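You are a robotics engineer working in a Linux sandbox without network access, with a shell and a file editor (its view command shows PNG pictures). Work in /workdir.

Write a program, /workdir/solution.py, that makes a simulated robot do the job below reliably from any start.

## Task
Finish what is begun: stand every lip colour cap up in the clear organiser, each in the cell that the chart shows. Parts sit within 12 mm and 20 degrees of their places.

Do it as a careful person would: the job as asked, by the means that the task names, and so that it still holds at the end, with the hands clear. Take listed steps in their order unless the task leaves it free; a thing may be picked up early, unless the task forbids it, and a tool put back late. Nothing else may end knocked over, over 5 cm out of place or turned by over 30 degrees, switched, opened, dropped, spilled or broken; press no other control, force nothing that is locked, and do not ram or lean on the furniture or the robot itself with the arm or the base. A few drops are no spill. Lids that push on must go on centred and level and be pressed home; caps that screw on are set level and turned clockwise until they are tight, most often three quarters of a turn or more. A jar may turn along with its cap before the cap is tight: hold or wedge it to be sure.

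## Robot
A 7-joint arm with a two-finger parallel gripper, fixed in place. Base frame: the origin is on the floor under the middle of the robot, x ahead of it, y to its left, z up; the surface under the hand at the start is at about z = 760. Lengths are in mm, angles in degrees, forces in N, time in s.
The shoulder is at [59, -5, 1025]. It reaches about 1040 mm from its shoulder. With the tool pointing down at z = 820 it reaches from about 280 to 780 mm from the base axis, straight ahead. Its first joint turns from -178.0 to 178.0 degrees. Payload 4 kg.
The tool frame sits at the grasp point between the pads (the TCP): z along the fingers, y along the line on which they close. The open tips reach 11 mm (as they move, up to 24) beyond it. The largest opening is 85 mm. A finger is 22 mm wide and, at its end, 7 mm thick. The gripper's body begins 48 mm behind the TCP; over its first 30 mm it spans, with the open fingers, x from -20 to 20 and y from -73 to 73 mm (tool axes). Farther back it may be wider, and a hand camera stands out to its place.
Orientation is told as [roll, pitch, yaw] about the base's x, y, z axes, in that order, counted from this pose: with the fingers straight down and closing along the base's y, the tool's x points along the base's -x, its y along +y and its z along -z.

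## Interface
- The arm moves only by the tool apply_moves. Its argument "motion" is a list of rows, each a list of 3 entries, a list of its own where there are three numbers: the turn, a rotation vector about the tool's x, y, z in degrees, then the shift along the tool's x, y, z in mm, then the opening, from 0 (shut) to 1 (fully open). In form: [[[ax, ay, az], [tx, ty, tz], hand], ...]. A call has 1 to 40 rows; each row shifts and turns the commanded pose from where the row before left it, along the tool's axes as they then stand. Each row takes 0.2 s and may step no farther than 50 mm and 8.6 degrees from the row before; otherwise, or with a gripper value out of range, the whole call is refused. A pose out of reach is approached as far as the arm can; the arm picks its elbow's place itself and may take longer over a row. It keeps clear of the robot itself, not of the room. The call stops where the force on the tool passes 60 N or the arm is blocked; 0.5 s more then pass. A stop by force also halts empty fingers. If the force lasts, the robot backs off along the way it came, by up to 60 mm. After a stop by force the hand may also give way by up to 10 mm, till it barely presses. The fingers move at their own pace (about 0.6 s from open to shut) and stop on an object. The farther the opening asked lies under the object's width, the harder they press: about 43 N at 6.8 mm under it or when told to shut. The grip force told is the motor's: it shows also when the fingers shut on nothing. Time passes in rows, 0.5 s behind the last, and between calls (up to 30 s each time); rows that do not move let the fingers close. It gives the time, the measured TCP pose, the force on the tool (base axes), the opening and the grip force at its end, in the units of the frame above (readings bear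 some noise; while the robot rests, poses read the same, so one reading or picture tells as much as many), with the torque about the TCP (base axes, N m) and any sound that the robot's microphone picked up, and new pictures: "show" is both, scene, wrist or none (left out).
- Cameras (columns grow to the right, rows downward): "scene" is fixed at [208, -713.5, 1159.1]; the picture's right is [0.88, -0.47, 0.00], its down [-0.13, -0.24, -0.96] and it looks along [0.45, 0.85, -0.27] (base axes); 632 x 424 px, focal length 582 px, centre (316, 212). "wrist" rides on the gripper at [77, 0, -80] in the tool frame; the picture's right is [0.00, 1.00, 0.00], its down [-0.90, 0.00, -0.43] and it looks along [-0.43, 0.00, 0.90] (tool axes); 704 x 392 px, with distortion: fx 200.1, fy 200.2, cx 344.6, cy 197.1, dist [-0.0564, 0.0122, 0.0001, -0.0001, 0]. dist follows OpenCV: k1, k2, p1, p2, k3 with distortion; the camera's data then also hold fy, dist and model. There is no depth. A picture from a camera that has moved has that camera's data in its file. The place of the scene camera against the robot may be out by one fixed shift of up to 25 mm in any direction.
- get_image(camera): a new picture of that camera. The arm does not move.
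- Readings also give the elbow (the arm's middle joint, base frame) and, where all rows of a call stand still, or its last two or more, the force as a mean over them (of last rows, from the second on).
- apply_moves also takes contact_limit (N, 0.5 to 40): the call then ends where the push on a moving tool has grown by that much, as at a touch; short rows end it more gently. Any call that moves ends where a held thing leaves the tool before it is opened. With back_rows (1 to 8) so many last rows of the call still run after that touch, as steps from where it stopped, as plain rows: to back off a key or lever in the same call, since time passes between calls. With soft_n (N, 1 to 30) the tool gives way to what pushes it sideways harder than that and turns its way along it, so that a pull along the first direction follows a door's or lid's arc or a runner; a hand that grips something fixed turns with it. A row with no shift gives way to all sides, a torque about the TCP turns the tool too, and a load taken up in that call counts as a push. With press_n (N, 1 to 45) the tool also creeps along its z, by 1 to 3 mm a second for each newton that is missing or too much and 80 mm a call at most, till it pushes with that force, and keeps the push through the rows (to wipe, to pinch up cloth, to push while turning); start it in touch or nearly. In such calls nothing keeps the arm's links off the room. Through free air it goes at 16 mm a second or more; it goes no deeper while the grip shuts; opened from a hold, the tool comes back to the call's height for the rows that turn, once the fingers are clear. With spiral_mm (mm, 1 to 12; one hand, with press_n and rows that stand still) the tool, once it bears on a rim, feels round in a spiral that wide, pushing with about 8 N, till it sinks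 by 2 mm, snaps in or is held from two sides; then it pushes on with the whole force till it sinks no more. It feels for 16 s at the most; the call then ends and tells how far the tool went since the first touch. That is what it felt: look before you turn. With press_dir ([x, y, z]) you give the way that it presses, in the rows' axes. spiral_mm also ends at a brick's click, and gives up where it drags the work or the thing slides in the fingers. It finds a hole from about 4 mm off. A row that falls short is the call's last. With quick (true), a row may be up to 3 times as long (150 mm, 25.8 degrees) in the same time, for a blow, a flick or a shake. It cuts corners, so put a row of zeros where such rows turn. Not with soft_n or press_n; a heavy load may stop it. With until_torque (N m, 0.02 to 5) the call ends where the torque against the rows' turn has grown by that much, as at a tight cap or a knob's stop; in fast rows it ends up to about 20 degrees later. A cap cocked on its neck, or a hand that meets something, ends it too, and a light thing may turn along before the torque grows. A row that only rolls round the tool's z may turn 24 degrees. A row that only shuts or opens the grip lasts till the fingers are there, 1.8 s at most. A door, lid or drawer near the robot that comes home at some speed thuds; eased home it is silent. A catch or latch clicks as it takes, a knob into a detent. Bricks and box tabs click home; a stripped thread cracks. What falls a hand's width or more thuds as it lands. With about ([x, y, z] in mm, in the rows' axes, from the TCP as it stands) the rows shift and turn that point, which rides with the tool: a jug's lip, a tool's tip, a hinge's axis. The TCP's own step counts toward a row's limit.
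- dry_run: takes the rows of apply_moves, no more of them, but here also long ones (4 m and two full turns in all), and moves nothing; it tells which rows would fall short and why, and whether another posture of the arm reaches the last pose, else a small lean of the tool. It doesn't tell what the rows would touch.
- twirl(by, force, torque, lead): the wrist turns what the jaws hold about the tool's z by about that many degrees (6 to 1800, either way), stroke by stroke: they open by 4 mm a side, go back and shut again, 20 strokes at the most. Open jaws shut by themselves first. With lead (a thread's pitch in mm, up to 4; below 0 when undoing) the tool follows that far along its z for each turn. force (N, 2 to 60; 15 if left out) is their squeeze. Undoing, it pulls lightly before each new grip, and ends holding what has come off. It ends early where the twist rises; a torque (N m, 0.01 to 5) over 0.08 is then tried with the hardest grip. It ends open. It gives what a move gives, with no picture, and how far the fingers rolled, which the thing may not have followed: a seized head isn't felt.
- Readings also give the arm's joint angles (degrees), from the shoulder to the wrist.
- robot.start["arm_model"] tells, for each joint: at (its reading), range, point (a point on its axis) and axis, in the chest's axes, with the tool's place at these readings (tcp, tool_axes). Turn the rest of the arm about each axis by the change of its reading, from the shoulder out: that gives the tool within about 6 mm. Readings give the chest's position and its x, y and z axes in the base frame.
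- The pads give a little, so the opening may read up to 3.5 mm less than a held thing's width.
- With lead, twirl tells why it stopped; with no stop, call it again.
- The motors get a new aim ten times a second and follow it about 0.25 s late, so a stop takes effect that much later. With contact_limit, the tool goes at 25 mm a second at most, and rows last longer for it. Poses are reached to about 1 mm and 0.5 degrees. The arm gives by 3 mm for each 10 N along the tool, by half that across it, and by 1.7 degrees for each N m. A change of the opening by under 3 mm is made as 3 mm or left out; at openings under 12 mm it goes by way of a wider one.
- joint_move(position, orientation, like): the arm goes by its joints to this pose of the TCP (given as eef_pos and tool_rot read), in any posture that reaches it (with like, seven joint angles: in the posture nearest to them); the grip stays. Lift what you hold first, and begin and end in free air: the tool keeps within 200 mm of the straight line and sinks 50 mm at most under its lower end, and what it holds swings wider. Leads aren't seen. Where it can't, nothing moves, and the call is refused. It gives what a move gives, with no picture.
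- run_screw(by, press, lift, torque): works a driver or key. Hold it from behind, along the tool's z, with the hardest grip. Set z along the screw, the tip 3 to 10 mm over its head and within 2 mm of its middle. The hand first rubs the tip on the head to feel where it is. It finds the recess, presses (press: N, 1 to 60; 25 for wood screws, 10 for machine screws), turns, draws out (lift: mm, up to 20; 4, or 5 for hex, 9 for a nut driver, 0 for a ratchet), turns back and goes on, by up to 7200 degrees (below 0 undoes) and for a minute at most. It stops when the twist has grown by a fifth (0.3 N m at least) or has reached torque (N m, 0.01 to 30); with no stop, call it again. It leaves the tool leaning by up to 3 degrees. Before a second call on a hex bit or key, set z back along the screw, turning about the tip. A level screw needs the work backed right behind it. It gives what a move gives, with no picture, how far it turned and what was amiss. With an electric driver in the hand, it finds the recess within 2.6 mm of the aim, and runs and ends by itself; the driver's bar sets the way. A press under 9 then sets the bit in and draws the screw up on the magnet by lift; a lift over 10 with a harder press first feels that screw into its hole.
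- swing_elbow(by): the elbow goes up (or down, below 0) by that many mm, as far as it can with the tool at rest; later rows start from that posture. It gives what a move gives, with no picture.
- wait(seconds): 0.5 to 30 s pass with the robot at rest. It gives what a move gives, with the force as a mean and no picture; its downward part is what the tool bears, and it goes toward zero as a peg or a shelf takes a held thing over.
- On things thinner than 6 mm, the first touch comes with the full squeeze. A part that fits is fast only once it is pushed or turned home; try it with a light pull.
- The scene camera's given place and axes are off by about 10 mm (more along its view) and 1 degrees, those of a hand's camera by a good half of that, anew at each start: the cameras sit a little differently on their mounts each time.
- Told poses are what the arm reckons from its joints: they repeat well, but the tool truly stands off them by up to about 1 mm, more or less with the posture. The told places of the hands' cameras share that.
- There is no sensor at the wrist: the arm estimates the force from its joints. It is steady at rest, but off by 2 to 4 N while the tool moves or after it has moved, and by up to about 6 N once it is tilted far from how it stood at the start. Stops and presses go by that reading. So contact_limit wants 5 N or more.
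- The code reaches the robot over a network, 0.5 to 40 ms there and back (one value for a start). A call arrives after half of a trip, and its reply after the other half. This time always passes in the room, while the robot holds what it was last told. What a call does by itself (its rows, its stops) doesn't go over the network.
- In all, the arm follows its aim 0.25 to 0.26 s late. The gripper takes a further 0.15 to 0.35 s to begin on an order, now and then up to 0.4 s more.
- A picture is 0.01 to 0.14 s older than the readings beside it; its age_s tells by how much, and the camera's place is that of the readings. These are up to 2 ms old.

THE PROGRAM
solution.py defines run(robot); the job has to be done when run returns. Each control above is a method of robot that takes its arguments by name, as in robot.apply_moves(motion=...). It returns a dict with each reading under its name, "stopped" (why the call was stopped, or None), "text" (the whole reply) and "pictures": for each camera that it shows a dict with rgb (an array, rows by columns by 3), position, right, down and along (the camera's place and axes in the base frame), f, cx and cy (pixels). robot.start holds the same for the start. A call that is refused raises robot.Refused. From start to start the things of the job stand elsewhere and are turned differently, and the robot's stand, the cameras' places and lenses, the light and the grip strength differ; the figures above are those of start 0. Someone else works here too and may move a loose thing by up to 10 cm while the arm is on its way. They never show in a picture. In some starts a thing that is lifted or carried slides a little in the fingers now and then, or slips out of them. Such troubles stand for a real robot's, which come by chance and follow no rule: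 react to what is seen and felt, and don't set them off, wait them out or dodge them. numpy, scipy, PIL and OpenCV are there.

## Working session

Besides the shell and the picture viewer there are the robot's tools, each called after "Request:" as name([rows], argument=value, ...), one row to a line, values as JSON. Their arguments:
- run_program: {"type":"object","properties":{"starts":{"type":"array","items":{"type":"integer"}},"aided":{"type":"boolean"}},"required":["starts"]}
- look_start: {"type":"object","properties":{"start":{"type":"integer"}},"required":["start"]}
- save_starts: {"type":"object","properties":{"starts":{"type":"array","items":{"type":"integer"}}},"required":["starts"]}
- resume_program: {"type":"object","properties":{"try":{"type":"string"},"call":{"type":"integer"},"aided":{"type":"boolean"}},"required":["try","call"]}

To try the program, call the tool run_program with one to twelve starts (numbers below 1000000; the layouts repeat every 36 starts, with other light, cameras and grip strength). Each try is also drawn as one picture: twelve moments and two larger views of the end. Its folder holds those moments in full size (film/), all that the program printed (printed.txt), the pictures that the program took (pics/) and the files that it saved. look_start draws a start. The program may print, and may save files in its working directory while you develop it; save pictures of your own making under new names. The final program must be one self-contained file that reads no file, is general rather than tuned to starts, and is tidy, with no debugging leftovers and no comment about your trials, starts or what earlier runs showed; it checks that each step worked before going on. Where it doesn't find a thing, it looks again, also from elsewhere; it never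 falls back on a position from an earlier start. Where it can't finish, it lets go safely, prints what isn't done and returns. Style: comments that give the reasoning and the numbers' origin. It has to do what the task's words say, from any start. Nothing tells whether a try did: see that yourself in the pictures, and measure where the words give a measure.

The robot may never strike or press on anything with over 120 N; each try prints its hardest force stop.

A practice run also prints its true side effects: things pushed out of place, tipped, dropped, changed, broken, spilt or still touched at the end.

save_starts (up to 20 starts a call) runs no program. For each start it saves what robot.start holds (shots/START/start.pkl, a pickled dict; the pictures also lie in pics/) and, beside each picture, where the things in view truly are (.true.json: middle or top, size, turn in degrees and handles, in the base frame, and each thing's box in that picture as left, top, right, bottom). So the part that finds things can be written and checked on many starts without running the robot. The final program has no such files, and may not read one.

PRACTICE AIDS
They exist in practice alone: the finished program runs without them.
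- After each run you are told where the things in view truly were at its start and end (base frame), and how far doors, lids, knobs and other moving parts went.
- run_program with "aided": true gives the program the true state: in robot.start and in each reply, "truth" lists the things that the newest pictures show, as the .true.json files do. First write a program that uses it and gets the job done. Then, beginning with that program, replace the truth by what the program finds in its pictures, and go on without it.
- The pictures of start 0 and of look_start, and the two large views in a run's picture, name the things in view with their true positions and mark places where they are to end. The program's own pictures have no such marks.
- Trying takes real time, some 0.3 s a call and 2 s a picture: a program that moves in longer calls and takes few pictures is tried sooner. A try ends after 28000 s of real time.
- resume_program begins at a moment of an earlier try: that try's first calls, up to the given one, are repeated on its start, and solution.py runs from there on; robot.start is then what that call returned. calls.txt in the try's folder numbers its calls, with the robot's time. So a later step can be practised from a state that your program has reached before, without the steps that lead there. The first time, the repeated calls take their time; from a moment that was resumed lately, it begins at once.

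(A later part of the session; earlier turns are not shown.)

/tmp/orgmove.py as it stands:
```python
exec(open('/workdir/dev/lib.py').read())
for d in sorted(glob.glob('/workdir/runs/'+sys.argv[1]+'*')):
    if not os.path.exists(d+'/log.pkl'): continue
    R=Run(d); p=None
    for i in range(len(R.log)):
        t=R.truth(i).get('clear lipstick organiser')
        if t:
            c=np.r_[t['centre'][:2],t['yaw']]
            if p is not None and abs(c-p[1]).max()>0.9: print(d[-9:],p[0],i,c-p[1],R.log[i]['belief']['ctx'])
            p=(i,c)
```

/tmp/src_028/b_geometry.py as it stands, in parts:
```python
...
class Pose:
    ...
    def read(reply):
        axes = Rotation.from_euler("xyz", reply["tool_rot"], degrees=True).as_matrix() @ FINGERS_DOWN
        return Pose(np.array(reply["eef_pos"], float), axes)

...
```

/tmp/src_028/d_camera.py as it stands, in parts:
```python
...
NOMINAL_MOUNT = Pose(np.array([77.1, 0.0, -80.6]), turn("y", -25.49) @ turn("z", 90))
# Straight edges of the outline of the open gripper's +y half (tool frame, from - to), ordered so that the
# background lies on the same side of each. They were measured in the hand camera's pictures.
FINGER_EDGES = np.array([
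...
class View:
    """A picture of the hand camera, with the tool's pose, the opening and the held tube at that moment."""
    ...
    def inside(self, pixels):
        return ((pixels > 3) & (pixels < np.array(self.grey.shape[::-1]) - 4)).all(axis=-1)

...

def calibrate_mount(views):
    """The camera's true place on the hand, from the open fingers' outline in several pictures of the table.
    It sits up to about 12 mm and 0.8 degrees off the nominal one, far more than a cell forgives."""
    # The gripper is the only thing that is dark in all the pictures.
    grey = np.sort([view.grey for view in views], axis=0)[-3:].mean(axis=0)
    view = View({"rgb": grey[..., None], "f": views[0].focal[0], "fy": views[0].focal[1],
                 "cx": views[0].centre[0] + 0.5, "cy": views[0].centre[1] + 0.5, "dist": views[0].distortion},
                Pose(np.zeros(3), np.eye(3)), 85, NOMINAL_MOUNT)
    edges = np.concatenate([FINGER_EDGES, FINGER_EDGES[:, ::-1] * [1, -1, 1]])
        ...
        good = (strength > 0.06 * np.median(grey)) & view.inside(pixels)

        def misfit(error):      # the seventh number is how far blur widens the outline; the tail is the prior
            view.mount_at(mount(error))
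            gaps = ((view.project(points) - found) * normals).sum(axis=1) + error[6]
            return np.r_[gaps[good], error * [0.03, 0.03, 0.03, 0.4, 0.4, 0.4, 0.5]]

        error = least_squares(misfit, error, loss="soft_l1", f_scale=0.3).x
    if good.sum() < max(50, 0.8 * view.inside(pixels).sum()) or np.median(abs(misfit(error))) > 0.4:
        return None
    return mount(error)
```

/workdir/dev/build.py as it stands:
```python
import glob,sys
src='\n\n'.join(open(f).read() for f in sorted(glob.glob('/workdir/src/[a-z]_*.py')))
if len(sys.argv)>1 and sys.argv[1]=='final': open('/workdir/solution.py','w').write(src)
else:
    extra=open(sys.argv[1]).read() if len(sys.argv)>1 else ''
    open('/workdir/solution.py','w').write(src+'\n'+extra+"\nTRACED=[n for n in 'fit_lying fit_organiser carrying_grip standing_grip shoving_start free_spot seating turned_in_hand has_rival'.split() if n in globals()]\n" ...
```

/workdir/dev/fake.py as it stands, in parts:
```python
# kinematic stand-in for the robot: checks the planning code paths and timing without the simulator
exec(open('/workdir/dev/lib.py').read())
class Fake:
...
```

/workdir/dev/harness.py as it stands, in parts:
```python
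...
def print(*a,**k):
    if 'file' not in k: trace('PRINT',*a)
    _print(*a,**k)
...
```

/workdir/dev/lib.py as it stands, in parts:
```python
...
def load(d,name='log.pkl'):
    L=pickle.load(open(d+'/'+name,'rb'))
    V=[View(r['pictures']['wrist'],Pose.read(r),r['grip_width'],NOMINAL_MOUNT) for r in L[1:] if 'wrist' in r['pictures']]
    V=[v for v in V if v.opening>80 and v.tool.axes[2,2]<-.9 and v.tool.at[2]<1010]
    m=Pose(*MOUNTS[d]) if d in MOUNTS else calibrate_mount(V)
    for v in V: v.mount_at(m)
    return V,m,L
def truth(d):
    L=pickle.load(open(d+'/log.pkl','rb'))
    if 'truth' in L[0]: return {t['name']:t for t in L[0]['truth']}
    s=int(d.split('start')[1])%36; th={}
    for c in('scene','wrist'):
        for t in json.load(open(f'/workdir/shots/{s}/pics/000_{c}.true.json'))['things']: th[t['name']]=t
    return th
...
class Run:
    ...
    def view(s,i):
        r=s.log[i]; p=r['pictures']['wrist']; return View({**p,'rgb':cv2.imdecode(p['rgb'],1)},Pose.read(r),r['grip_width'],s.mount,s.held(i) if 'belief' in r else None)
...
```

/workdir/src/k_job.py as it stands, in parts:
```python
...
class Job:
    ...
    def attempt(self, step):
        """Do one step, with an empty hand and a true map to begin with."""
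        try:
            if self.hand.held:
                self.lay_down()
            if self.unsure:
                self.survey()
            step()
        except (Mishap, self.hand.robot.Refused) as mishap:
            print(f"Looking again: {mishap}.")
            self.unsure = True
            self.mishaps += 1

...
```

View /tmp/a.png

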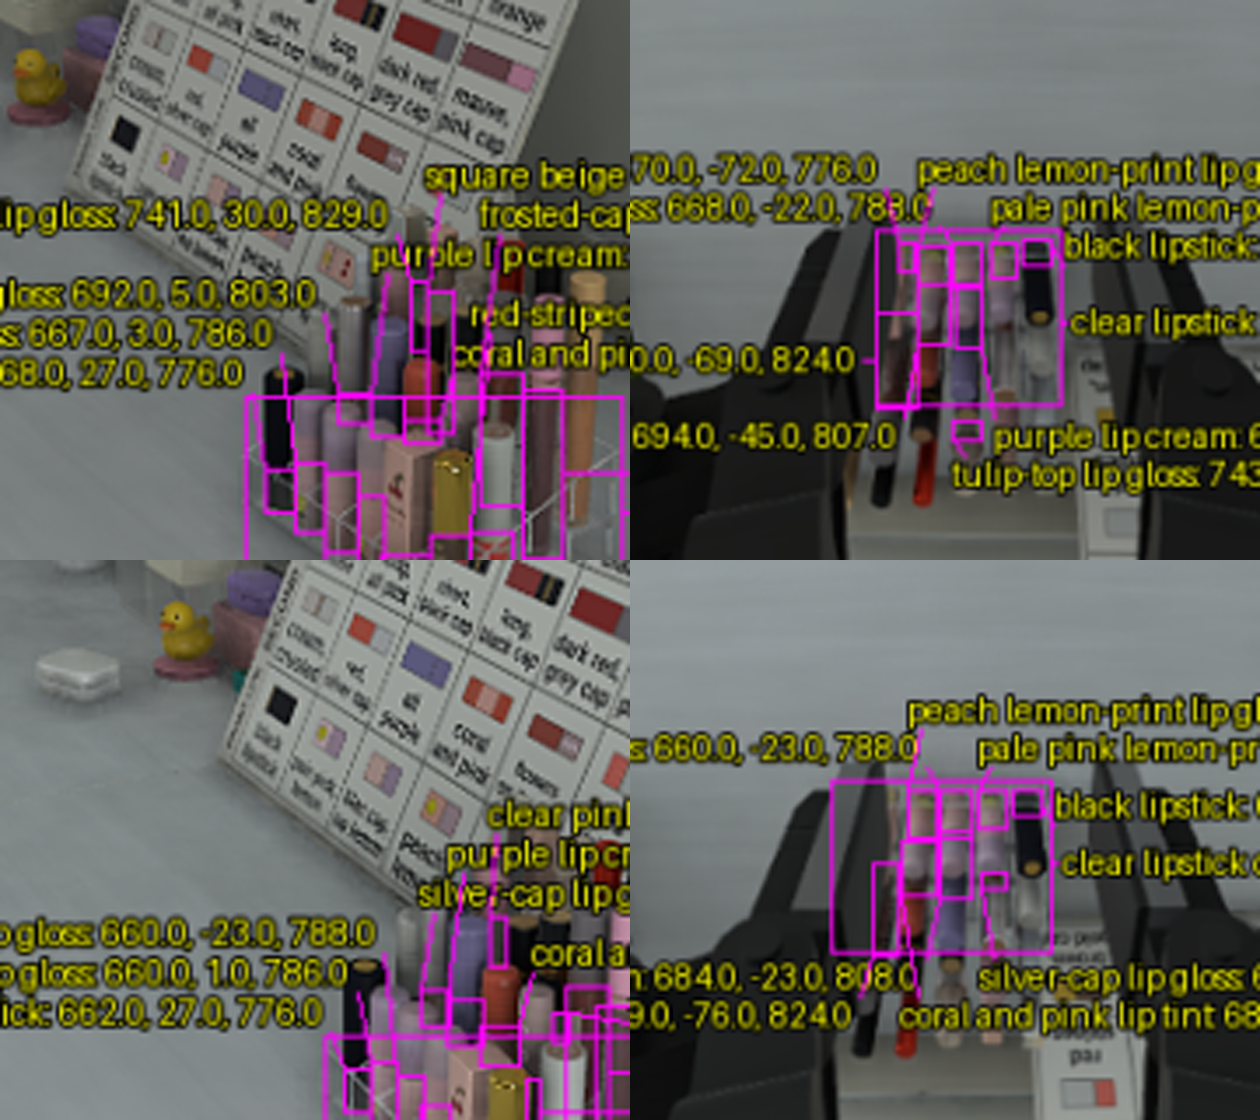

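```bash
cd /workdir; for b in 020 021 026; do OMP_NUM_THREADS=1 python /tmp/orgmove.py $b; done; for d in runs/02[0167]_*; do grep -B1 "PRINT.*hemmed" $d/trace.txt | grep "#" | sed -E 's/.* g ([0-9.]+) .*/\1/' | tr '\n' ' '; done; echo; cat runs/02[01678]_*/printed.txt | sed -E 's/Looking again: //' | sed -E 's/.*(hemmed in|slipped out|did not shut|no longer where|looks like another|not in sight|in the way|stopped|no way|stands wrongly|All lip|Not seen).*/\1/' | sort | uniq -c | sort -rn
```

```text
_start152 396 397 [1. 0. 0.] ['Job.advance', 'Job.take']
_start152 413 414 [5. 0. 3.] ['Job.advance', 'Job.take']
_start152 598 599 [2. 1. 1.] ['Job.advance', 'Job.take']
_start160 338 339 [1. 0. 0.] ['Job.advance', 'Job.take']
_start160 357 358 [4. 2. 2.] ['Job.advance', 'Job.take']
_start160 445 446 [1. 0. 0.] ['Job.advance', 'Job.take']
_start160 463 464 [1. 0. 0.] ['Job.advance', 'Job.take']
_start160 523 524 [0. 1. 0.] ['Job.advance', 'Job.take']
_start161 235 236 [1. 0. 0.] ['Job.advance', 'Job.take']
_start169 472 473 [27. -2.  6.] ['Job.advance', 'Job.insert']
_start169 473 474 [1. 0. 0.] ['Job.lay_down']
_start169 908 909 [ 0.  5. -1.] ['Job.advance', 'Job.insert']
_start169 978 979 [ 0.  0. -1.] ['Job.lay_down']
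_start169 997 998 [0. 1. 0.] ['Job.advance', 'Job.insert']
51.3 52.1 50.1 53.2 50.1 51.6 57.6 49.2 49.5 51.9 52.5 51.3 56.1 30.3 20.1 45.3 18.9 20.1 50.3 49.2 52.8 52.1 51.9 47.5 46.4 48.0 55.6 48.4 54.0 50.0 30.0 52.0 50.5 51.2 49.5 48.4 55.6 51.1 29.5 31.7 19.6 52.4 48.5 42.9 51.5 50.4 48.4 49.6 51.3 47.7 48.7 48.3 50.5 48.9 57.5 48.8 52.6 44.0 51.2 49.6 49.6 48.3 42.4 53.6 49.7 51.6 56.4 48.9 48.4 48.4 51.6 42.9 52.0 51.5 50.4 44.8 50.5 54.8 47.5 49.7 47.3 50.4 49.6 52.4 40.8 47.7 42.9 47.9 50.8 14.7 31.7 48.8 48.8 51.6 50.4 48.8 50.4 50.8 56.4 54.5 
    129 hemmed in
     96 the hand camera does not show the fingers clearly.
     50 All lip
     47 slipped out
     27 red stripes is out of reach.
     22 not in sight
     13 no longer where
      6 Not seen
      5 looks like another
      4 cream, crusted is out of reach.
      2 did not shut
      1 in the wayTraceback (most recent call last):
  File "/tmp/orgmove.py", line 4, in <module>
    R=Run(d); p=None
  File "<string>", line 47, in __init__
StopIteration
```

```bash
cd /workdir; grep -c "fingers clearly" runs/0[12]*/printed.txt | grep -v ":0"; cat > /tmp/cal.py <<'EOF'
exec(open('/workdir/dev/lib.py').read())
src=open('/workdir/src/d_camera.py').read()
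src=src[src.index('def calibrate_mount'):].replace("    if good.sum() <","    STAT.append((good.sum()/view.inside(pixels).sum(),good.sum(),np.median(abs(misfit(error))),abs(error[:3]).max()))\n    if good.sum() <")
STAT=[]; exec(src)
for d in sorted(glob.glob('/workdir/runs/02[0167]_*')):
    if not os.path.exists(d+'/log.pkl'): continue
    log,_=pickle.load(open(d+'/log.pkl','rb'))
    P=[r for r in log[1:] if 'wrist' in r['pictures']][:7]
    V=[View({**r['pictures']['wrist'],'rgb':cv2.imdecode(r['pictures']['wrist']['rgb'],1)},Pose.read(r),85,NOMINAL_MOUNT) for r in P]
    m=calibrate_mount(V)
    if m is None: print(d,'FAILS',STAT[-1])
S=np.array(STAT); print(len(S)); print(np.sort(S[:,0])[:6],np.sort(S[:,1])[:6],np.sort(S[:,2])[-6:],np.sort(S[:,3])[-6:])
EOF
OMP_NUM_THREADS=1 python /tmp/cal.py
```

```text
runs/020_start109/printed.txt:48
runs/020_start116/printed.txt:48
45
[0.97 0.99 0.99 0.99 0.99 0.99] [ 84.  86.  86. 105. 107. 115.] [0.06 0.06 0.06 0.07 0.07 0.07] [10.2  10.89 11.48 12.61 12.8  13.34]
```

```bash
cd /workdir; cp solution.py /tmp/final_028.py; cmp solution.py runs/028_start1009/solution.py && echo same; echo "BUDGET=8000" > /tmp/extra.py; python dev/build.py /tmp/extra.py
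```

```text
same
```

Request:
run_program(starts=[2034,2036,2037,2039,2040,2042,2043,2044,2045,2046,2047], aided=true)

```text
start 2034: the program ran to its end; ended at 1574 s after 639 calls; force stops 0; side effects: none; picture: runs/029_start2034/film.png
truly, at the start (base frame, mm): clear lipstick organiser middle [747.0, 64.0, 791.0], turned -91.0 degrees; black lipstick middle [589.0, 157.0, 770.0], turned 168.0 degrees; pale pink lemon-print lip gloss middle [661.0, 59.0, 769.0], turned 76.0 degrees; lilac-cap lip gloss middle [669.0, -67.0, 769.0], turned 23.0 degrees; peach lemon-print lip gloss middle [749.0, -90.0, 769.0], turned -97.0 degrees; square pink lipstick middle [721.0, -107.0, 771.0], turned -98.0 degrees; gold-cap lip gloss middle [704.0, -159.0, 768.0], turned -85.0 degrees; crusted cream lip oil middle [733.0, 281.0, 768.0], turned 81.0 degrees; silver-cap lip gloss middle [688.0, -18.0, 768.0], turned 24.0 degrees; purple lip cream middle [581.0, -42.0, 768.0], turned -43.0 degrees; coral and pink lip tint middle [670.0, 115.0, 768.0], turned -161.0 degrees; flower-cap lip gloss middle [656.0, 102.0, 767.0], turned 16.0 degrees; red-striped lip tint middle [681.0, -45.0, 769.0], turned 24.0 degrees; crusted white lip tint middle [737.0, 262.0, 766.0], turned 82.0 degrees; clear pink lip gloss middle [759.0, -44.0, 768.0], turned -96.0 degrees; short pink black-cap lip gloss middle [722.0, 225.0, 768.0], turned 83.0 degrees
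truly, at the end (base frame, mm): clear lipstick organiser middle [747.0, 64.0, 791.0], turned -91.0 degrees; black lipstick middle [711.0, 127.0, 776.0], turned -111.0 degrees; pale pink lemon-print lip gloss middle [709.0, 103.0, 786.0], turned -92.0 degrees; lilac-cap lip gloss middle [709.0, 78.0, 788.0], turned -95.0 degrees; peach lemon-print lip gloss middle [708.0, 53.0, 788.0], turned -112.0 degrees; square pink lipstick middle [709.0, 28.0, 776.0], turned -90.0 degrees; gold-cap lip gloss middle [708.0, 2.0, 789.0], turned -101.0 degrees; silver-cap lip gloss middle [735.0, 103.0, 803.0], turned -100.0 degrees; purple lip cream middle [736.0, 78.0, 808.0], turned -141.0 degrees; coral and pink lip tint middle [735.0, 51.0, 807.0], turned -111.0 degrees; flower-cap lip gloss middle [734.0, 24.0, 804.0], turned -91.0 degrees; red-striped lip tint middle [732.0, 3.0, 789.0], turned -113.0 degrees; clear pink lip gloss middle [759.0, 101.0, 823.0], turned -90.0 degrees; frosted-cap lip tint middle [758.0, 28.0, 824.0], turned -119.0 degrees; pink-cap lip gloss middle [758.0, 0.0, 825.0], turned -100.0 degrees; square silver lip gloss middle [786.0, 126.0, 829.0], turned -91.0 degrees
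Looking again: long, black cap was hemmed in.
Looking again: long, black cap was hemmed in.
All lip colours stand in their cells.

start 2036: the program ran to its end; ended at 1703 s after 705 calls; force stops 0; side effects: none; picture: runs/029_start2036/film.png
truly, at the start (base frame, mm): clear lipstick organiser middle [747.0, 14.0, 791.0], turned -91.0 degrees; black lipstick middle [576.0, -20.0, 770.0], turned -174.0 degrees; pale pink lemon-print lip gloss middle [661.0, 9.0, 769.0], turned 76.0 degrees; lilac-cap lip gloss middle [669.0, -117.0, 769.0], turned 23.0 degrees; peach lemon-print lip gloss middle [749.0, -140.0, 769.0], turned -97.0 degrees; square pink lipstick middle [669.0, -177.0, 771.0], turned -96.0 degrees; gold-cap lip gloss middle [793.0, -206.0, 768.0], turned -95.0 degrees; crusted cream lip oil middle [733.0, 231.0, 768.0], turned 81.0 degrees; silver-cap lip gloss middle [688.0, -68.0, 768.0], turned 24.0 degrees; purple lip cream middle [630.0, -106.0, 768.0], turned -11.0 degrees; coral and pink lip tint middle [670.0, 65.0, 768.0], turned -161.0 degrees; flower-cap lip gloss middle [613.0, 70.0, 767.0], turned 15.0 degrees; red-striped lip tint middle [681.0, -95.0, 769.0], turned 24.0 degrees; crusted white lip tint middle [737.0, 212.0, 766.0], turned 82.0 degrees; clear pink lip gloss middle [763.0, -91.0, 768.0], turned -95.0 degrees; short pink black-cap lip gloss middle [722.0, 175.0, 768.0], turned 83.0 degrees
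truly, at the end (base frame, mm): clear lipstick organiser middle [748.0, 14.0, 791.0], turned -90.0 degrees; black lipstick middle [712.0, 76.0, 776.0], turned -108.0 degrees; pale pink lemon-print lip gloss middle [712.0, 52.0, 786.0], turned -82.0 degrees; lilac-cap lip gloss middle [711.0, 27.0, 788.0], turned -121.0 degrees; peach lemon-print lip gloss middle [711.0, 2.0, 788.0], turned -109.0 degrees; square pink lipstick middle [710.0, -23.0, 776.0], turned -90.0 degrees; gold-cap lip gloss middle [710.0, -48.0, 789.0], turned -91.0 degrees; purple lip cream middle [736.0, 27.0, 808.0], turned -134.0 degrees; coral and pink lip tint middle [736.0, 2.0, 807.0], turned -81.0 degrees; red-striped lip tint middle [734.0, -48.0, 789.0], turned -100.0 degrees; crusted white lip tint middle [762.0, 77.0, 813.0], turned -178.0 degrees; clear pink lip gloss middle [760.0, 52.0, 823.0], turned -91.0 degrees; frosted-cap lip tint middle [760.0, -22.0, 824.0], turned 79.0 degrees; pink-cap lip gloss middle [760.0, -50.0, 825.0], turned -91.0 degrees; square silver lip gloss middle [786.0, 77.0, 829.0], turned -90.0 degrees; square beige lip gloss middle [787.0, 53.0, 831.0], turned -89.0 degrees
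Looking again: short, black cap was hemmed in.
Looking again: long, black cap was hemmed in.
Looking again: red stripes was hemmed in.
Looking again: red stripes was hemmed in.
All lip colours stand in their cells.

start 2037: the program ran to its end; ended at 1453 s after 600 calls; force stops 0; side effects: none; picture: runs/029_start2037/film.png
truly, at the start (base frame, mm): clear lipstick organiser middle [708.0, -35.0, 791.0], turned -89.0 degrees; black lipstick middle [561.0, 49.0, 770.0], turned -173.0 degrees; pale pink lemon-print lip gloss middle [611.0, -41.0, 769.0], turned 76.0 degrees; lilac-cap lip gloss middle [619.0, -167.0, 769.0], turned 23.0 degrees; peach lemon-print lip gloss middle [699.0, -190.0, 769.0], turned -97.0 degrees; square pink lipstick middle [585.0, -233.0, 771.0], turned -82.0 degrees; gold-cap lip gloss middle [715.0, -256.0, 768.0], turned -92.0 degrees; crusted cream lip oil middle [683.0, 181.0, 768.0], turned 81.0 degrees; silver-cap lip gloss middle [638.0, -118.0, 768.0], turned 24.0 degrees; purple lip cream middle [562.0, -157.0, 768.0], turned 4.0 degrees; coral and pink lip tint middle [620.0, 15.0, 768.0], turned -161.0 degrees; flower-cap lip gloss middle [606.0, 2.0, 767.0], turned 16.0 degrees; red-striped lip tint middle [631.0, -145.0, 769.0], turned 24.0 degrees; crusted white lip tint middle [687.0, 162.0, 766.0], turned 82.0 degrees; clear pink lip gloss middle [709.0, -144.0, 768.0], turned -96.0 degrees; short pink black-cap lip gloss middle [672.0, 125.0, 768.0], turned 83.0 degrees
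truly, at the end (base frame, mm): clear lipstick organiser middle [710.0, -35.0, 791.0], turned -89.0 degrees; black lipstick middle [672.0, 27.0, 776.0], turned -112.0 degrees; pale pink lemon-print lip gloss middle [672.0, 3.0, 786.0], turned -93.0 degrees; lilac-cap lip gloss middle [673.0, -24.0, 788.0], turned -109.0 degrees; peach lemon-print lip gloss middle [672.0, -48.0, 788.0], turned -94.0 degrees; square pink lipstick middle [672.0, -74.0, 776.0], turned -90.0 degrees; gold-cap lip gloss middle [673.0, -99.0, 789.0], turned -87.0 degrees; crusted cream lip oil middle [696.0, 28.0, 796.0], turned -157.0 degrees; silver-cap lip gloss middle [697.0, 5.0, 803.0], turned -52.0 degrees; purple lip cream middle [698.0, -23.0, 808.0], turned -127.0 degrees; coral and pink lip tint middle [698.0, -46.0, 807.0], turned 38.0 degrees; crusted white lip tint middle [721.0, 27.0, 813.0], turned -87.0 degrees; clear pink lip gloss middle [721.0, 4.0, 823.0], turned -92.0 degrees; frosted-cap lip tint middle [724.0, -69.0, 824.0], turned -79.0 degrees; pink-cap lip gloss middle [722.0, -98.0, 825.0], turned -93.0 degrees; square silver lip gloss middle [747.0, 28.0, 829.0], turned -89.0 degrees
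Looking again: short, black cap was hemmed in.
Looking again: coral and pink was hemmed in.
All lip colours stand in their cells.

start 2039: the program ran to its end; ended at 1710 s after 708 calls; force stops 0; side effects: none; picture: runs/029_start2039/film.png
truly, at the start (base frame, mm): clear lipstick organiser middle [697.0, -36.0, 791.0], turned -91.0 degrees; black lipstick middle [534.0, -19.0, 770.0], turned 170.0 degrees; pale pink lemon-print lip gloss middle [611.0, -41.0, 769.0], turned 76.0 degrees; lilac-cap lip gloss middle [619.0, -167.0, 769.0], turned 22.0 degrees; peach lemon-print lip gloss middle [750.0, -197.0, 769.0], turned -98.0 degrees; square pink lipstick middle [629.0, -227.0, 771.0], turned -105.0 degrees; gold-cap lip gloss middle [740.0, -258.0, 768.0], turned -94.0 degrees; crusted cream lip oil middle [683.0, 181.0, 768.0], turned 81.0 degrees; silver-cap lip gloss middle [638.0, -118.0, 768.0], turned 24.0 degrees; purple lip cream middle [546.0, -152.0, 768.0], turned -27.0 degrees; coral and pink lip tint middle [620.0, 15.0, 768.0], turned -161.0 degrees; flower-cap lip gloss middle [606.0, 1.0, 767.0], turned 15.0 degrees; red-striped lip tint middle [631.0, -146.0, 769.0], turned 24.0 degrees; crusted white lip tint middle [687.0, 162.0, 766.0], turned 82.0 degrees; clear pink lip gloss middle [709.0, -144.0, 768.0], turned -96.0 degrees; short pink black-cap lip gloss middle [672.0, 124.0, 768.0], turned 83.0 degrees
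truly, at the end (base frame, mm): clear lipstick organiser middle [698.0, -36.0, 791.0], turned -91.0 degrees; black lipstick middle [662.0, 27.0, 776.0], turned -109.0 degrees; pale pink lemon-print lip gloss middle [661.0, 3.0, 786.0], turned -73.0 degrees; lilac-cap lip gloss middle [662.0, -21.0, 788.0], turned -94.0 degrees; peach lemon-print lip gloss middle [661.0, -47.0, 788.0], turned -115.0 degrees; square pink lipstick middle [660.0, -72.0, 776.0], turned -91.0 degrees; crusted cream lip oil middle [687.0, 26.0, 796.0], turned 76.0 degrees; silver-cap lip gloss middle [686.0, 5.0, 803.0], turned -91.0 degrees; purple lip cream middle [685.0, -22.0, 808.0], turned -133.0 degrees; coral and pink lip tint middle [685.0, -48.0, 807.0], turned -103.0 degrees; crusted white lip tint middle [712.0, 27.0, 813.0], turned 138.0 degrees; clear pink lip gloss middle [711.0, 2.0, 823.0], turned -10.0 degrees; short pink black-cap lip gloss middle [712.0, -21.0, 806.0], turned -93.0 degrees; frosted-cap lip tint middle [709.0, -73.0, 824.0], turned -112.0 degrees; square silver lip gloss middle [736.0, 26.0, 829.0], turned -91.0 degrees; square beige lip gloss middle [737.0, 2.0, 831.0], turned -86.0 degrees
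Looking again: long, black cap was hemmed in.
Looking again: short, black cap was hemmed in.
Looking again: slim white, crusted looks like another from close by.
All lip colours stand in their cells.

start 2040: the program ran to its end; ended at 1436 s after 584 calls; force stops 0; side effects: none; picture: runs/029_start2040/film.png
truly, at the start (base frame, mm): clear lipstick organiser middle [708.0, -32.0, 791.0], turned -90.0 degrees; black lipstick middle [518.0, 11.0, 770.0], turned -160.0 degrees; pale pink lemon-print lip gloss middle [611.0, -41.0, 769.0], turned 76.0 degrees; lilac-cap lip gloss middle [619.0, -167.0, 769.0], turned 22.0 degrees; peach lemon-print lip gloss middle [698.0, -191.0, 769.0], turned -97.0 degrees; square pink lipstick middle [670.0, -219.0, 771.0], turned -120.0 degrees; gold-cap lip gloss middle [770.0, -240.0, 768.0], turned -100.0 degrees; crusted cream lip oil middle [683.0, 181.0, 768.0], turned 81.0 degrees; silver-cap lip gloss middle [638.0, -118.0, 768.0], turned 24.0 degrees; purple lip cream middle [566.0, -182.0, 768.0], turned -9.0 degrees; coral and pink lip tint middle [620.0, 15.0, 768.0], turned -161.0 degrees; flower-cap lip gloss middle [606.0, 1.0, 767.0], turned 15.0 degrees; red-striped lip tint middle [631.0, -146.0, 769.0], turned 24.0 degrees; crusted white lip tint middle [687.0, 162.0, 766.0], turned 82.0 degrees; clear pink lip gloss middle [709.0, -144.0, 768.0], turned -96.0 degrees; short pink black-cap lip gloss middle [672.0, 124.0, 768.0], turned 83.0 degrees
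truly, at the end (base frame, mm): clear lipstick organiser middle [709.0, -32.0, 791.0], turned -90.0 degrees; black lipstick middle [672.0, 31.0, 776.0], turned -111.0 degrees; pale pink lemon-print lip gloss middle [672.0, 7.0, 786.0], turned -92.0 degrees; lilac-cap lip gloss middle [671.0, -19.0, 788.0], turned -94.0 degrees; peach lemon-print lip gloss middle [671.0, -44.0, 788.0], turned -114.0 degrees; square pink lipstick middle [671.0, -70.0, 776.0], turned -90.0 degrees; gold-cap lip gloss middle [671.0, -95.0, 789.0], turned -89.0 degrees; silver-cap lip gloss middle [696.0, 4.0, 803.0], turned -88.0 degrees; purple lip cream middle [697.0, -17.0, 808.0], turned -130.0 degrees; coral and pink lip tint middle [696.0, -46.0, 807.0], turned -90.0 degrees; red-striped lip tint middle [696.0, -95.0, 789.0], turned -150.0 degrees; long red black-cap lip gloss middle [720.0, -44.0, 813.0], turned -79.0 degrees; frosted-cap lip tint middle [720.0, -68.0, 824.0], turned -89.0 degrees; pink-cap lip gloss middle [721.0, -97.0, 825.0], turned -80.0 degrees; tulip-top lip gloss middle [746.0, -20.0, 831.0], turned -90.0 degrees; slim black lip gloss middle [746.0, -70.0, 832.0], turned -90.0 degrees
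Looking again: long, black cap was hemmed in.
Looking again: red stripes slipped out of the fingers.
All lip colours stand in their cells.

start 2042: the program ran to its end; ended at 1700 s after 706 calls; force stops 0; side effects: none; picture: runs/029_start2042/film.png
truly, at the start (base frame, mm): clear lipstick organiser middle [741.0, 13.0, 791.0], turned -89.0 degrees; black lipstick middle [547.0, 87.0, 770.0], turned -152.0 degrees; pale pink lemon-print lip gloss middle [611.0, 9.0, 769.0], turned 76.0 degrees; lilac-cap lip gloss middle [619.0, -117.0, 769.0], turned 23.0 degrees; peach lemon-print lip gloss middle [699.0, -140.0, 769.0], turned -97.0 degrees; square pink lipstick middle [719.0, -182.0, 771.0], turned -102.0 degrees; gold-cap lip gloss middle [594.0, -192.0, 768.0], turned -92.0 degrees; crusted cream lip oil middle [683.0, 231.0, 768.0], turned 81.0 degrees; silver-cap lip gloss middle [638.0, -68.0, 768.0], turned 24.0 degrees; purple lip cream middle [545.0, -74.0, 768.0], turned -13.0 degrees; coral and pink lip tint middle [620.0, 65.0, 768.0], turned -161.0 degrees; flower-cap lip gloss middle [606.0, 52.0, 767.0], turned 16.0 degrees; red-striped lip tint middle [631.0, -95.0, 769.0], turned 24.0 degrees; crusted white lip tint middle [687.0, 212.0, 766.0], turned 82.0 degrees; clear pink lip gloss middle [709.0, -94.0, 768.0], turned -96.0 degrees; short pink black-cap lip gloss middle [672.0, 175.0, 768.0], turned 83.0 degrees
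truly, at the end (base frame, mm): clear lipstick organiser middle [741.0, 13.0, 791.0], turned -89.0 degrees; black lipstick middle [703.0, 75.0, 776.0], turned -110.0 degrees; pale pink lemon-print lip gloss middle [704.0, 49.0, 786.0], turned -88.0 degrees; lilac-cap lip gloss middle [703.0, 24.0, 788.0], turned -129.0 degrees; peach lemon-print lip gloss middle [705.0, 0.0, 788.0], turned -120.0 degrees; square pink lipstick middle [705.0, -25.0, 776.0], turned -89.0 degrees; gold-cap lip gloss middle [706.0, -51.0, 789.0], turned -89.0 degrees; crusted cream lip oil middle [728.0, 76.0, 796.0], turned 44.0 degrees; purple lip cream middle [729.0, 25.0, 808.0], turned -170.0 degrees; coral and pink lip tint middle [729.0, 0.0, 807.0], turned -106.0 degrees; crusted white lip tint middle [755.0, 77.0, 813.0], turned -4.0 degrees; clear pink lip gloss middle [753.0, 51.0, 823.0], turned -79.0 degrees; frosted-cap lip tint middle [754.0, -23.0, 824.0], turned -38.0 degrees; pink-cap lip gloss middle [756.0, -49.0, 825.0], turned -87.0 degrees; square silver lip gloss middle [777.0, 76.0, 829.0], turned -89.0 degrees; square beige lip gloss middle [779.0, 51.0, 831.0], turned -89.0 degrees
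Looking again: short, black cap was hemmed in.
Looking again: short, black cap was hemmed in.
Looking again: long, black cap was hemmed in.
Looking again: slim white, crusted was hemmed in.
Looking again: lilac cap, no lemon slipped out of the fingers.
All lip colours stand in their cells.

start 2043: the program ran to its end; ended at 1437 s after 596 calls; force stops 0; side effects: none; picture: runs/029_start2043/film.png
truly, at the start (base frame, mm): clear lipstick organiser middle [697.0, -36.0, 791.0], turned -91.0 degrees; black lipstick middle [510.0, -5.0, 770.0], turned -152.0 degrees; pale pink lemon-print lip gloss middle [611.0, -41.0, 769.0], turned 76.0 degrees; lilac-cap lip gloss middle [619.0, -167.0, 769.0], turned 22.0 degrees; peach lemon-print lip gloss middle [768.0, -209.0, 769.0], turned -110.0 degrees; square pink lipstick middle [671.0, -207.0, 771.0], turned -98.0 degrees; gold-cap lip gloss middle [724.0, -261.0, 768.0], turned -91.0 degrees; crusted cream lip oil middle [683.0, 181.0, 768.0], turned 81.0 degrees; silver-cap lip gloss middle [638.0, -118.0, 768.0], turned 24.0 degrees; purple lip cream middle [577.0, -183.0, 768.0], turned 1.0 degrees; coral and pink lip tint middle [620.0, 15.0, 768.0], turned -161.0 degrees; flower-cap lip gloss middle [606.0, 1.0, 767.0], turned 15.0 degrees; red-striped lip tint middle [631.0, -146.0, 769.0], turned 24.0 degrees; crusted white lip tint middle [687.0, 162.0, 766.0], turned 82.0 degrees; clear pink lip gloss middle [709.0, -144.0, 768.0], turned -96.0 degrees; short pink black-cap lip gloss middle [672.0, 124.0, 768.0], turned 83.0 degrees
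truly, at the end (base frame, mm): clear lipstick organiser middle [699.0, -36.0, 791.0], turned -91.0 degrees; black lipstick middle [662.0, 26.0, 776.0], turned -109.0 degrees; pale pink lemon-print lip gloss middle [663.0, 3.0, 786.0], turned -91.0 degrees; lilac-cap lip gloss middle [662.0, -23.0, 788.0], turned -89.0 degrees; peach lemon-print lip gloss middle [661.0, -48.0, 788.0], turned -120.0 degrees; square pink lipstick middle [661.0, -73.0, 776.0], turned -91.0 degrees; gold-cap lip gloss middle [661.0, -97.0, 789.0], turned -91.0 degrees; crusted cream lip oil middle [687.0, 27.0, 796.0], turned 179.0 degrees; silver-cap lip gloss middle [688.0, 2.0, 803.0], turned -91.0 degrees; purple lip cream middle [688.0, -22.0, 808.0], turned -131.0 degrees; coral and pink lip tint middle [687.0, -49.0, 807.0], turned -131.0 degrees; crusted white lip tint middle [712.0, 26.0, 813.0], turned 95.0 degrees; clear pink lip gloss middle [712.0, 2.0, 823.0], turned -92.0 degrees; frosted-cap lip tint middle [711.0, -72.0, 824.0], turned -81.0 degrees; square silver lip gloss middle [737.0, 26.0, 829.0], turned -91.0 degrees; square beige lip gloss middle [737.0, 0.0, 831.0], turned -90.0 degrees
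Looking again: long, black cap was hemmed in.
Looking again: short, black cap was hemmed in.
All lip colours stand in their cells.

start 2044: the program ran to its end; ended at 1600 s after 662 calls; force stops 0; side effects: none; picture: runs/029_start2044/film.png
truly, at the start (base frame, mm): clear lipstick organiser middle [697.0, -86.0, 791.0], turned -91.0 degrees; black lipstick middle [503.0, -89.0, 770.0], turned -145.0 degrees; pale pink lemon-print lip gloss middle [611.0, -91.0, 769.0], turned 76.0 degrees; lilac-cap lip gloss middle [619.0, -217.0, 769.0], turned 22.0 degrees; peach lemon-print lip gloss middle [698.0, -241.0, 769.0], turned -97.0 degrees; square pink lipstick middle [723.0, -286.0, 771.0], turned -78.0 degrees; gold-cap lip gloss middle [597.0, -308.0, 768.0], turned -81.0 degrees; crusted cream lip oil middle [683.0, 131.0, 768.0], turned 81.0 degrees; silver-cap lip gloss middle [638.0, -168.0, 768.0], turned 24.0 degrees; purple lip cream middle [581.0, -173.0, 768.0], turned -13.0 degrees; coral and pink lip tint middle [620.0, -35.0, 768.0], turned -161.0 degrees; flower-cap lip gloss middle [572.0, -26.0, 767.0], turned 19.0 degrees; red-striped lip tint middle [631.0, -196.0, 769.0], turned 24.0 degrees; crusted white lip tint middle [687.0, 112.0, 766.0], turned 82.0 degrees; clear pink lip gloss middle [709.0, -194.0, 768.0], turned -96.0 degrees; short pink black-cap lip gloss middle [672.0, 74.0, 768.0], turned 83.0 degrees
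truly, at the end (base frame, mm): clear lipstick organiser middle [710.0, -80.0, 791.0], turned -85.0 degrees; black lipstick middle [667.0, -19.0, 776.0], turned -107.0 degrees; pale pink lemon-print lip gloss middle [670.0, -45.0, 786.0], turned -53.0 degrees; lilac-cap lip gloss middle [672.0, -70.0, 788.0], turned -87.0 degrees; peach lemon-print lip gloss middle [674.0, -95.0, 788.0], turned -106.0 degrees; square pink lipstick middle [676.0, -121.0, 776.0], turned -85.0 degrees; gold-cap lip gloss middle [677.0, -143.0, 789.0], turned -86.0 degrees; silver-cap lip gloss middle [693.0, -45.0, 803.0], turned -50.0 degrees; purple lip cream middle [697.0, -68.0, 808.0], turned -126.0 degrees; red-striped lip tint middle [702.0, -143.0, 789.0], turned -98.0 degrees; clear pink lip gloss middle [718.0, -41.0, 823.0], turned -86.0 degrees; short pink black-cap lip gloss middle [721.0, -66.0, 806.0], turned -44.0 degrees; frosted-cap lip tint middle [723.0, -115.0, 824.0], turned -90.0 degrees; pink-cap lip gloss middle [733.0, -133.0, 824.0], turned -90.0 degrees; square silver lip gloss middle [742.0, -15.0, 829.0], turned -86.0 degrees; square beige lip gloss middle [744.0, -39.0, 831.0], turned -85.0 degrees
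Looking again: short, black cap was hemmed in.
Looking again: red stripes was hemmed in.
Looking again: red stripes was hemmed in.
Looking again: red stripes was hemmed in.
Looking again: red stripes was hemmed in.
All lip colours stand in their cells.

start 2045: the program ran to its end; ended at 1664 s after 676 calls; force stops 0; side effects: none; picture: runs/029_start2045/film.png
truly, at the start (base frame, mm): clear lipstick organiser middle [697.0, -36.0, 791.0], turned -91.0 degrees; black lipstick middle [519.0, 22.0, 770.0], turned -176.0 degrees; pale pink lemon-print lip gloss middle [611.0, -41.0, 769.0], turned 76.0 degrees; lilac-cap lip gloss middle [619.0, -167.0, 769.0], turned 22.0 degrees; peach lemon-print lip gloss middle [698.0, -191.0, 769.0], turned -97.0 degrees; square pink lipstick middle [671.0, -207.0, 771.0], turned -98.0 degrees; gold-cap lip gloss middle [739.0, -258.0, 768.0], turned -93.0 degrees; crusted cream lip oil middle [683.0, 181.0, 768.0], turned 81.0 degrees; silver-cap lip gloss middle [638.0, -118.0, 768.0], turned 24.0 degrees; purple lip cream middle [523.0, -127.0, 768.0], turned -43.0 degrees; coral and pink lip tint middle [620.0, 15.0, 768.0], turned -161.0 degrees; flower-cap lip gloss middle [606.0, 1.0, 767.0], turned 15.0 degrees; red-striped lip tint middle [631.0, -146.0, 769.0], turned 24.0 degrees; crusted white lip tint middle [687.0, 162.0, 766.0], turned 82.0 degrees; clear pink lip gloss middle [709.0, -144.0, 768.0], turned -96.0 degrees; short pink black-cap lip gloss middle [672.0, 124.0, 768.0], turned 83.0 degrees
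truly, at the end (base frame, mm): clear lipstick organiser middle [700.0, -35.0, 791.0], turned -90.0 degrees; black lipstick middle [662.0, 27.0, 776.0], turned -111.0 degrees; pale pink lemon-print lip gloss middle [663.0, 3.0, 786.0], turned -89.0 degrees; lilac-cap lip gloss middle [663.0, -22.0, 788.0], turned -91.0 degrees; peach lemon-print lip gloss middle [663.0, -47.0, 788.0], turned -118.0 degrees; square pink lipstick middle [663.0, -73.0, 776.0], turned -89.0 degrees; gold-cap lip gloss middle [663.0, -98.0, 789.0], turned -90.0 degrees; purple lip cream middle [688.0, -23.0, 808.0], turned -141.0 degrees; coral and pink lip tint middle [689.0, -48.0, 807.0], turned -109.0 degrees; red-striped lip tint middle [688.0, -97.0, 789.0], turned -144.0 degrees; long red black-cap lip gloss middle [711.0, -47.0, 813.0], turned 33.0 degrees; frosted-cap lip tint middle [711.0, -72.0, 824.0], turned -119.0 degrees; pink-cap lip gloss middle [713.0, -99.0, 825.0], turned -93.0 degrees; square beige lip gloss middle [738.0, 3.0, 831.0], turned -90.0 degrees; tulip-top lip gloss middle [738.0, -22.0, 831.0], turned -90.0 degrees; slim black lip gloss middle [738.0, -72.0, 832.0], turned -90.0 degrees
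Looking again: short, black cap was hemmed in.
Looking again: cream, crusted was hemmed in.
Looking again: red, silver cap was hemmed in.
Looking again: red stripes was hemmed in.
Looking again: red, silver cap is no longer where it was.
All lip colours stand in their cells.

start 2046: the program ran to its end; ended at 1713 s after 705 calls; force stops 0; side effects: none; picture: runs/029_start2046/film.png
truly, at the start (base frame, mm): clear lipstick organiser middle [747.0, 14.0, 791.0], turned -91.0 degrees; black lipstick middle [565.0, 9.0, 770.0], turned -170.0 degrees; pale pink lemon-print lip gloss middle [661.0, 9.0, 769.0], turned 76.0 degrees; lilac-cap lip gloss middle [669.0, -117.0, 769.0], turned 22.0 degrees; peach lemon-print lip gloss middle [838.0, -163.0, 769.0], turned -114.0 degrees; square pink lipstick middle [721.0, -157.0, 771.0], turned -98.0 degrees; gold-cap lip gloss middle [698.0, -193.0, 768.0], turned -109.0 degrees; crusted cream lip oil middle [733.0, 231.0, 768.0], turned 81.0 degrees; silver-cap lip gloss middle [688.0, -68.0, 768.0], turned 24.0 degrees; purple lip cream middle [618.0, -127.0, 768.0], turned -2.0 degrees; coral and pink lip tint middle [670.0, 65.0, 768.0], turned -161.0 degrees; flower-cap lip gloss middle [656.0, 51.0, 767.0], turned 15.0 degrees; red-striped lip tint middle [681.0, -96.0, 769.0], turned 24.0 degrees; crusted white lip tint middle [737.0, 212.0, 766.0], turned 82.0 degrees; clear pink lip gloss middle [759.0, -94.0, 768.0], turned -96.0 degrees; short pink black-cap lip gloss middle [722.0, 174.0, 768.0], turned 83.0 degrees
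truly, at the end (base frame, mm): clear lipstick organiser middle [753.0, 16.0, 791.0], turned -90.0 degrees; black lipstick middle [717.0, 78.0, 776.0], turned -108.0 degrees; pale pink lemon-print lip gloss middle [717.0, 53.0, 786.0], turned -91.0 degrees; lilac-cap lip gloss middle [716.0, 29.0, 788.0], turned -91.0 degrees; peach lemon-print lip gloss middle [716.0, 4.0, 788.0], turned -110.0 degrees; square pink lipstick middle [717.0, -23.0, 776.0], turned -90.0 degrees; gold-cap lip gloss middle [717.0, -47.0, 789.0], turned -89.0 degrees; silver-cap lip gloss middle [741.0, 57.0, 803.0], turned -99.0 degrees; purple lip cream middle [742.0, 28.0, 808.0], turned -91.0 degrees; coral and pink lip tint middle [741.0, 5.0, 807.0], turned 104.0 degrees; flower-cap lip gloss middle [742.0, -23.0, 804.0], turned -7.0 degrees; red-striped lip tint middle [742.0, -46.0, 789.0], turned -89.0 degrees; crusted white lip tint middle [766.0, 79.0, 813.0], turned 120.0 degrees; clear pink lip gloss middle [766.0, 53.0, 823.0], turned -91.0 degrees; frosted-cap lip tint middle [764.0, -19.0, 824.0], turned -112.0 degrees; pink-cap lip gloss middle [766.0, -47.0, 825.0], turned -93.0 degrees
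Looking again: short, black cap was hemmed in.
Looking again: long, black cap was hemmed in.
Looking again: long, black cap was hemmed in.
Looking again: red stripes was hemmed in.
Looking again: red stripes was hemmed in.
Looking again: coral and pink was hemmed in.
All lip colours stand in their cells.

start 2047: the program ran to its end; ended at 1640 s after 684 calls; force stops 0; side effects: none; picture: runs/029_start2047/film.png
truly, at the start (base frame, mm): clear lipstick organiser middle [729.0, -38.0, 791.0], turned -92.0 degrees; black lipstick middle [542.0, 50.0, 770.0], turned 180.0 degrees; pale pink lemon-print lip gloss middle [611.0, -41.0, 769.0], turned 76.0 degrees; lilac-cap lip gloss middle [619.0, -167.0, 769.0], turned 22.0 degrees; peach lemon-print lip gloss middle [698.0, -191.0, 769.0], turned -97.0 degrees; square pink lipstick middle [686.0, -259.0, 771.0], turned -90.0 degrees; gold-cap lip gloss middle [797.0, -227.0, 768.0], turned -92.0 degrees; crusted cream lip oil middle [683.0, 181.0, 768.0], turned 81.0 degrees; silver-cap lip gloss middle [638.0, -118.0, 768.0], turned 24.0 degrees; purple lip cream middle [570.0, -177.0, 768.0], turned 2.0 degrees; coral and pink lip tint middle [620.0, 15.0, 768.0], turned -161.0 degrees; flower-cap lip gloss middle [606.0, 1.0, 767.0], turned 15.0 degrees; red-striped lip tint middle [631.0, -146.0, 769.0], turned 24.0 degrees; crusted white lip tint middle [687.0, 162.0, 766.0], turned 82.0 degrees; clear pink lip gloss middle [709.0, -144.0, 768.0], turned -96.0 degrees; short pink black-cap lip gloss middle [672.0, 124.0, 768.0], turned 83.0 degrees
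truly, at the end (base frame, mm): clear lipstick organiser middle [729.0, -38.0, 791.0], turned -92.0 degrees; black lipstick middle [693.0, 25.0, 776.0], turned -110.0 degrees; pale pink lemon-print lip gloss middle [693.0, 2.0, 786.0], turned -110.0 degrees; lilac-cap lip gloss middle [691.0, -24.0, 788.0], turned -102.0 degrees; peach lemon-print lip gloss middle [692.0, -48.0, 788.0], turned -115.0 degrees; square pink lipstick middle [691.0, -76.0, 776.0], turned -91.0 degrees; gold-cap lip gloss middle [690.0, -98.0, 789.0], turned -92.0 degrees; silver-cap lip gloss middle [718.0, 3.0, 803.0], turned -101.0 degrees; purple lip cream middle [717.0, -25.0, 808.0], turned -168.0 degrees; coral and pink lip tint middle [716.0, -50.0, 807.0], turned -131.0 degrees; flower-cap lip gloss middle [716.0, -76.0, 804.0], turned -93.0 degrees; red-striped lip tint middle [715.0, -100.0, 789.0], turned -132.0 degrees; clear pink lip gloss middle [742.0, 0.0, 823.0], turned -93.0 degrees; frosted-cap lip tint middle [740.0, -75.0, 824.0], turned -109.0 degrees; pink-cap lip gloss middle [740.0, -101.0, 825.0], turned -61.0 degrees; square silver lip gloss middle [768.0, 23.0, 829.0], turned -92.0 degrees
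Looking again: short, black cap was hemmed in.
Looking again: short, black cap was hemmed in.
Looking again: long, black cap was hemmed in.
Looking again: slim white, crusted was hemmed in.
Looking again: slim white, crusted is no longer where it was.
All lip colours stand in their cells.
```

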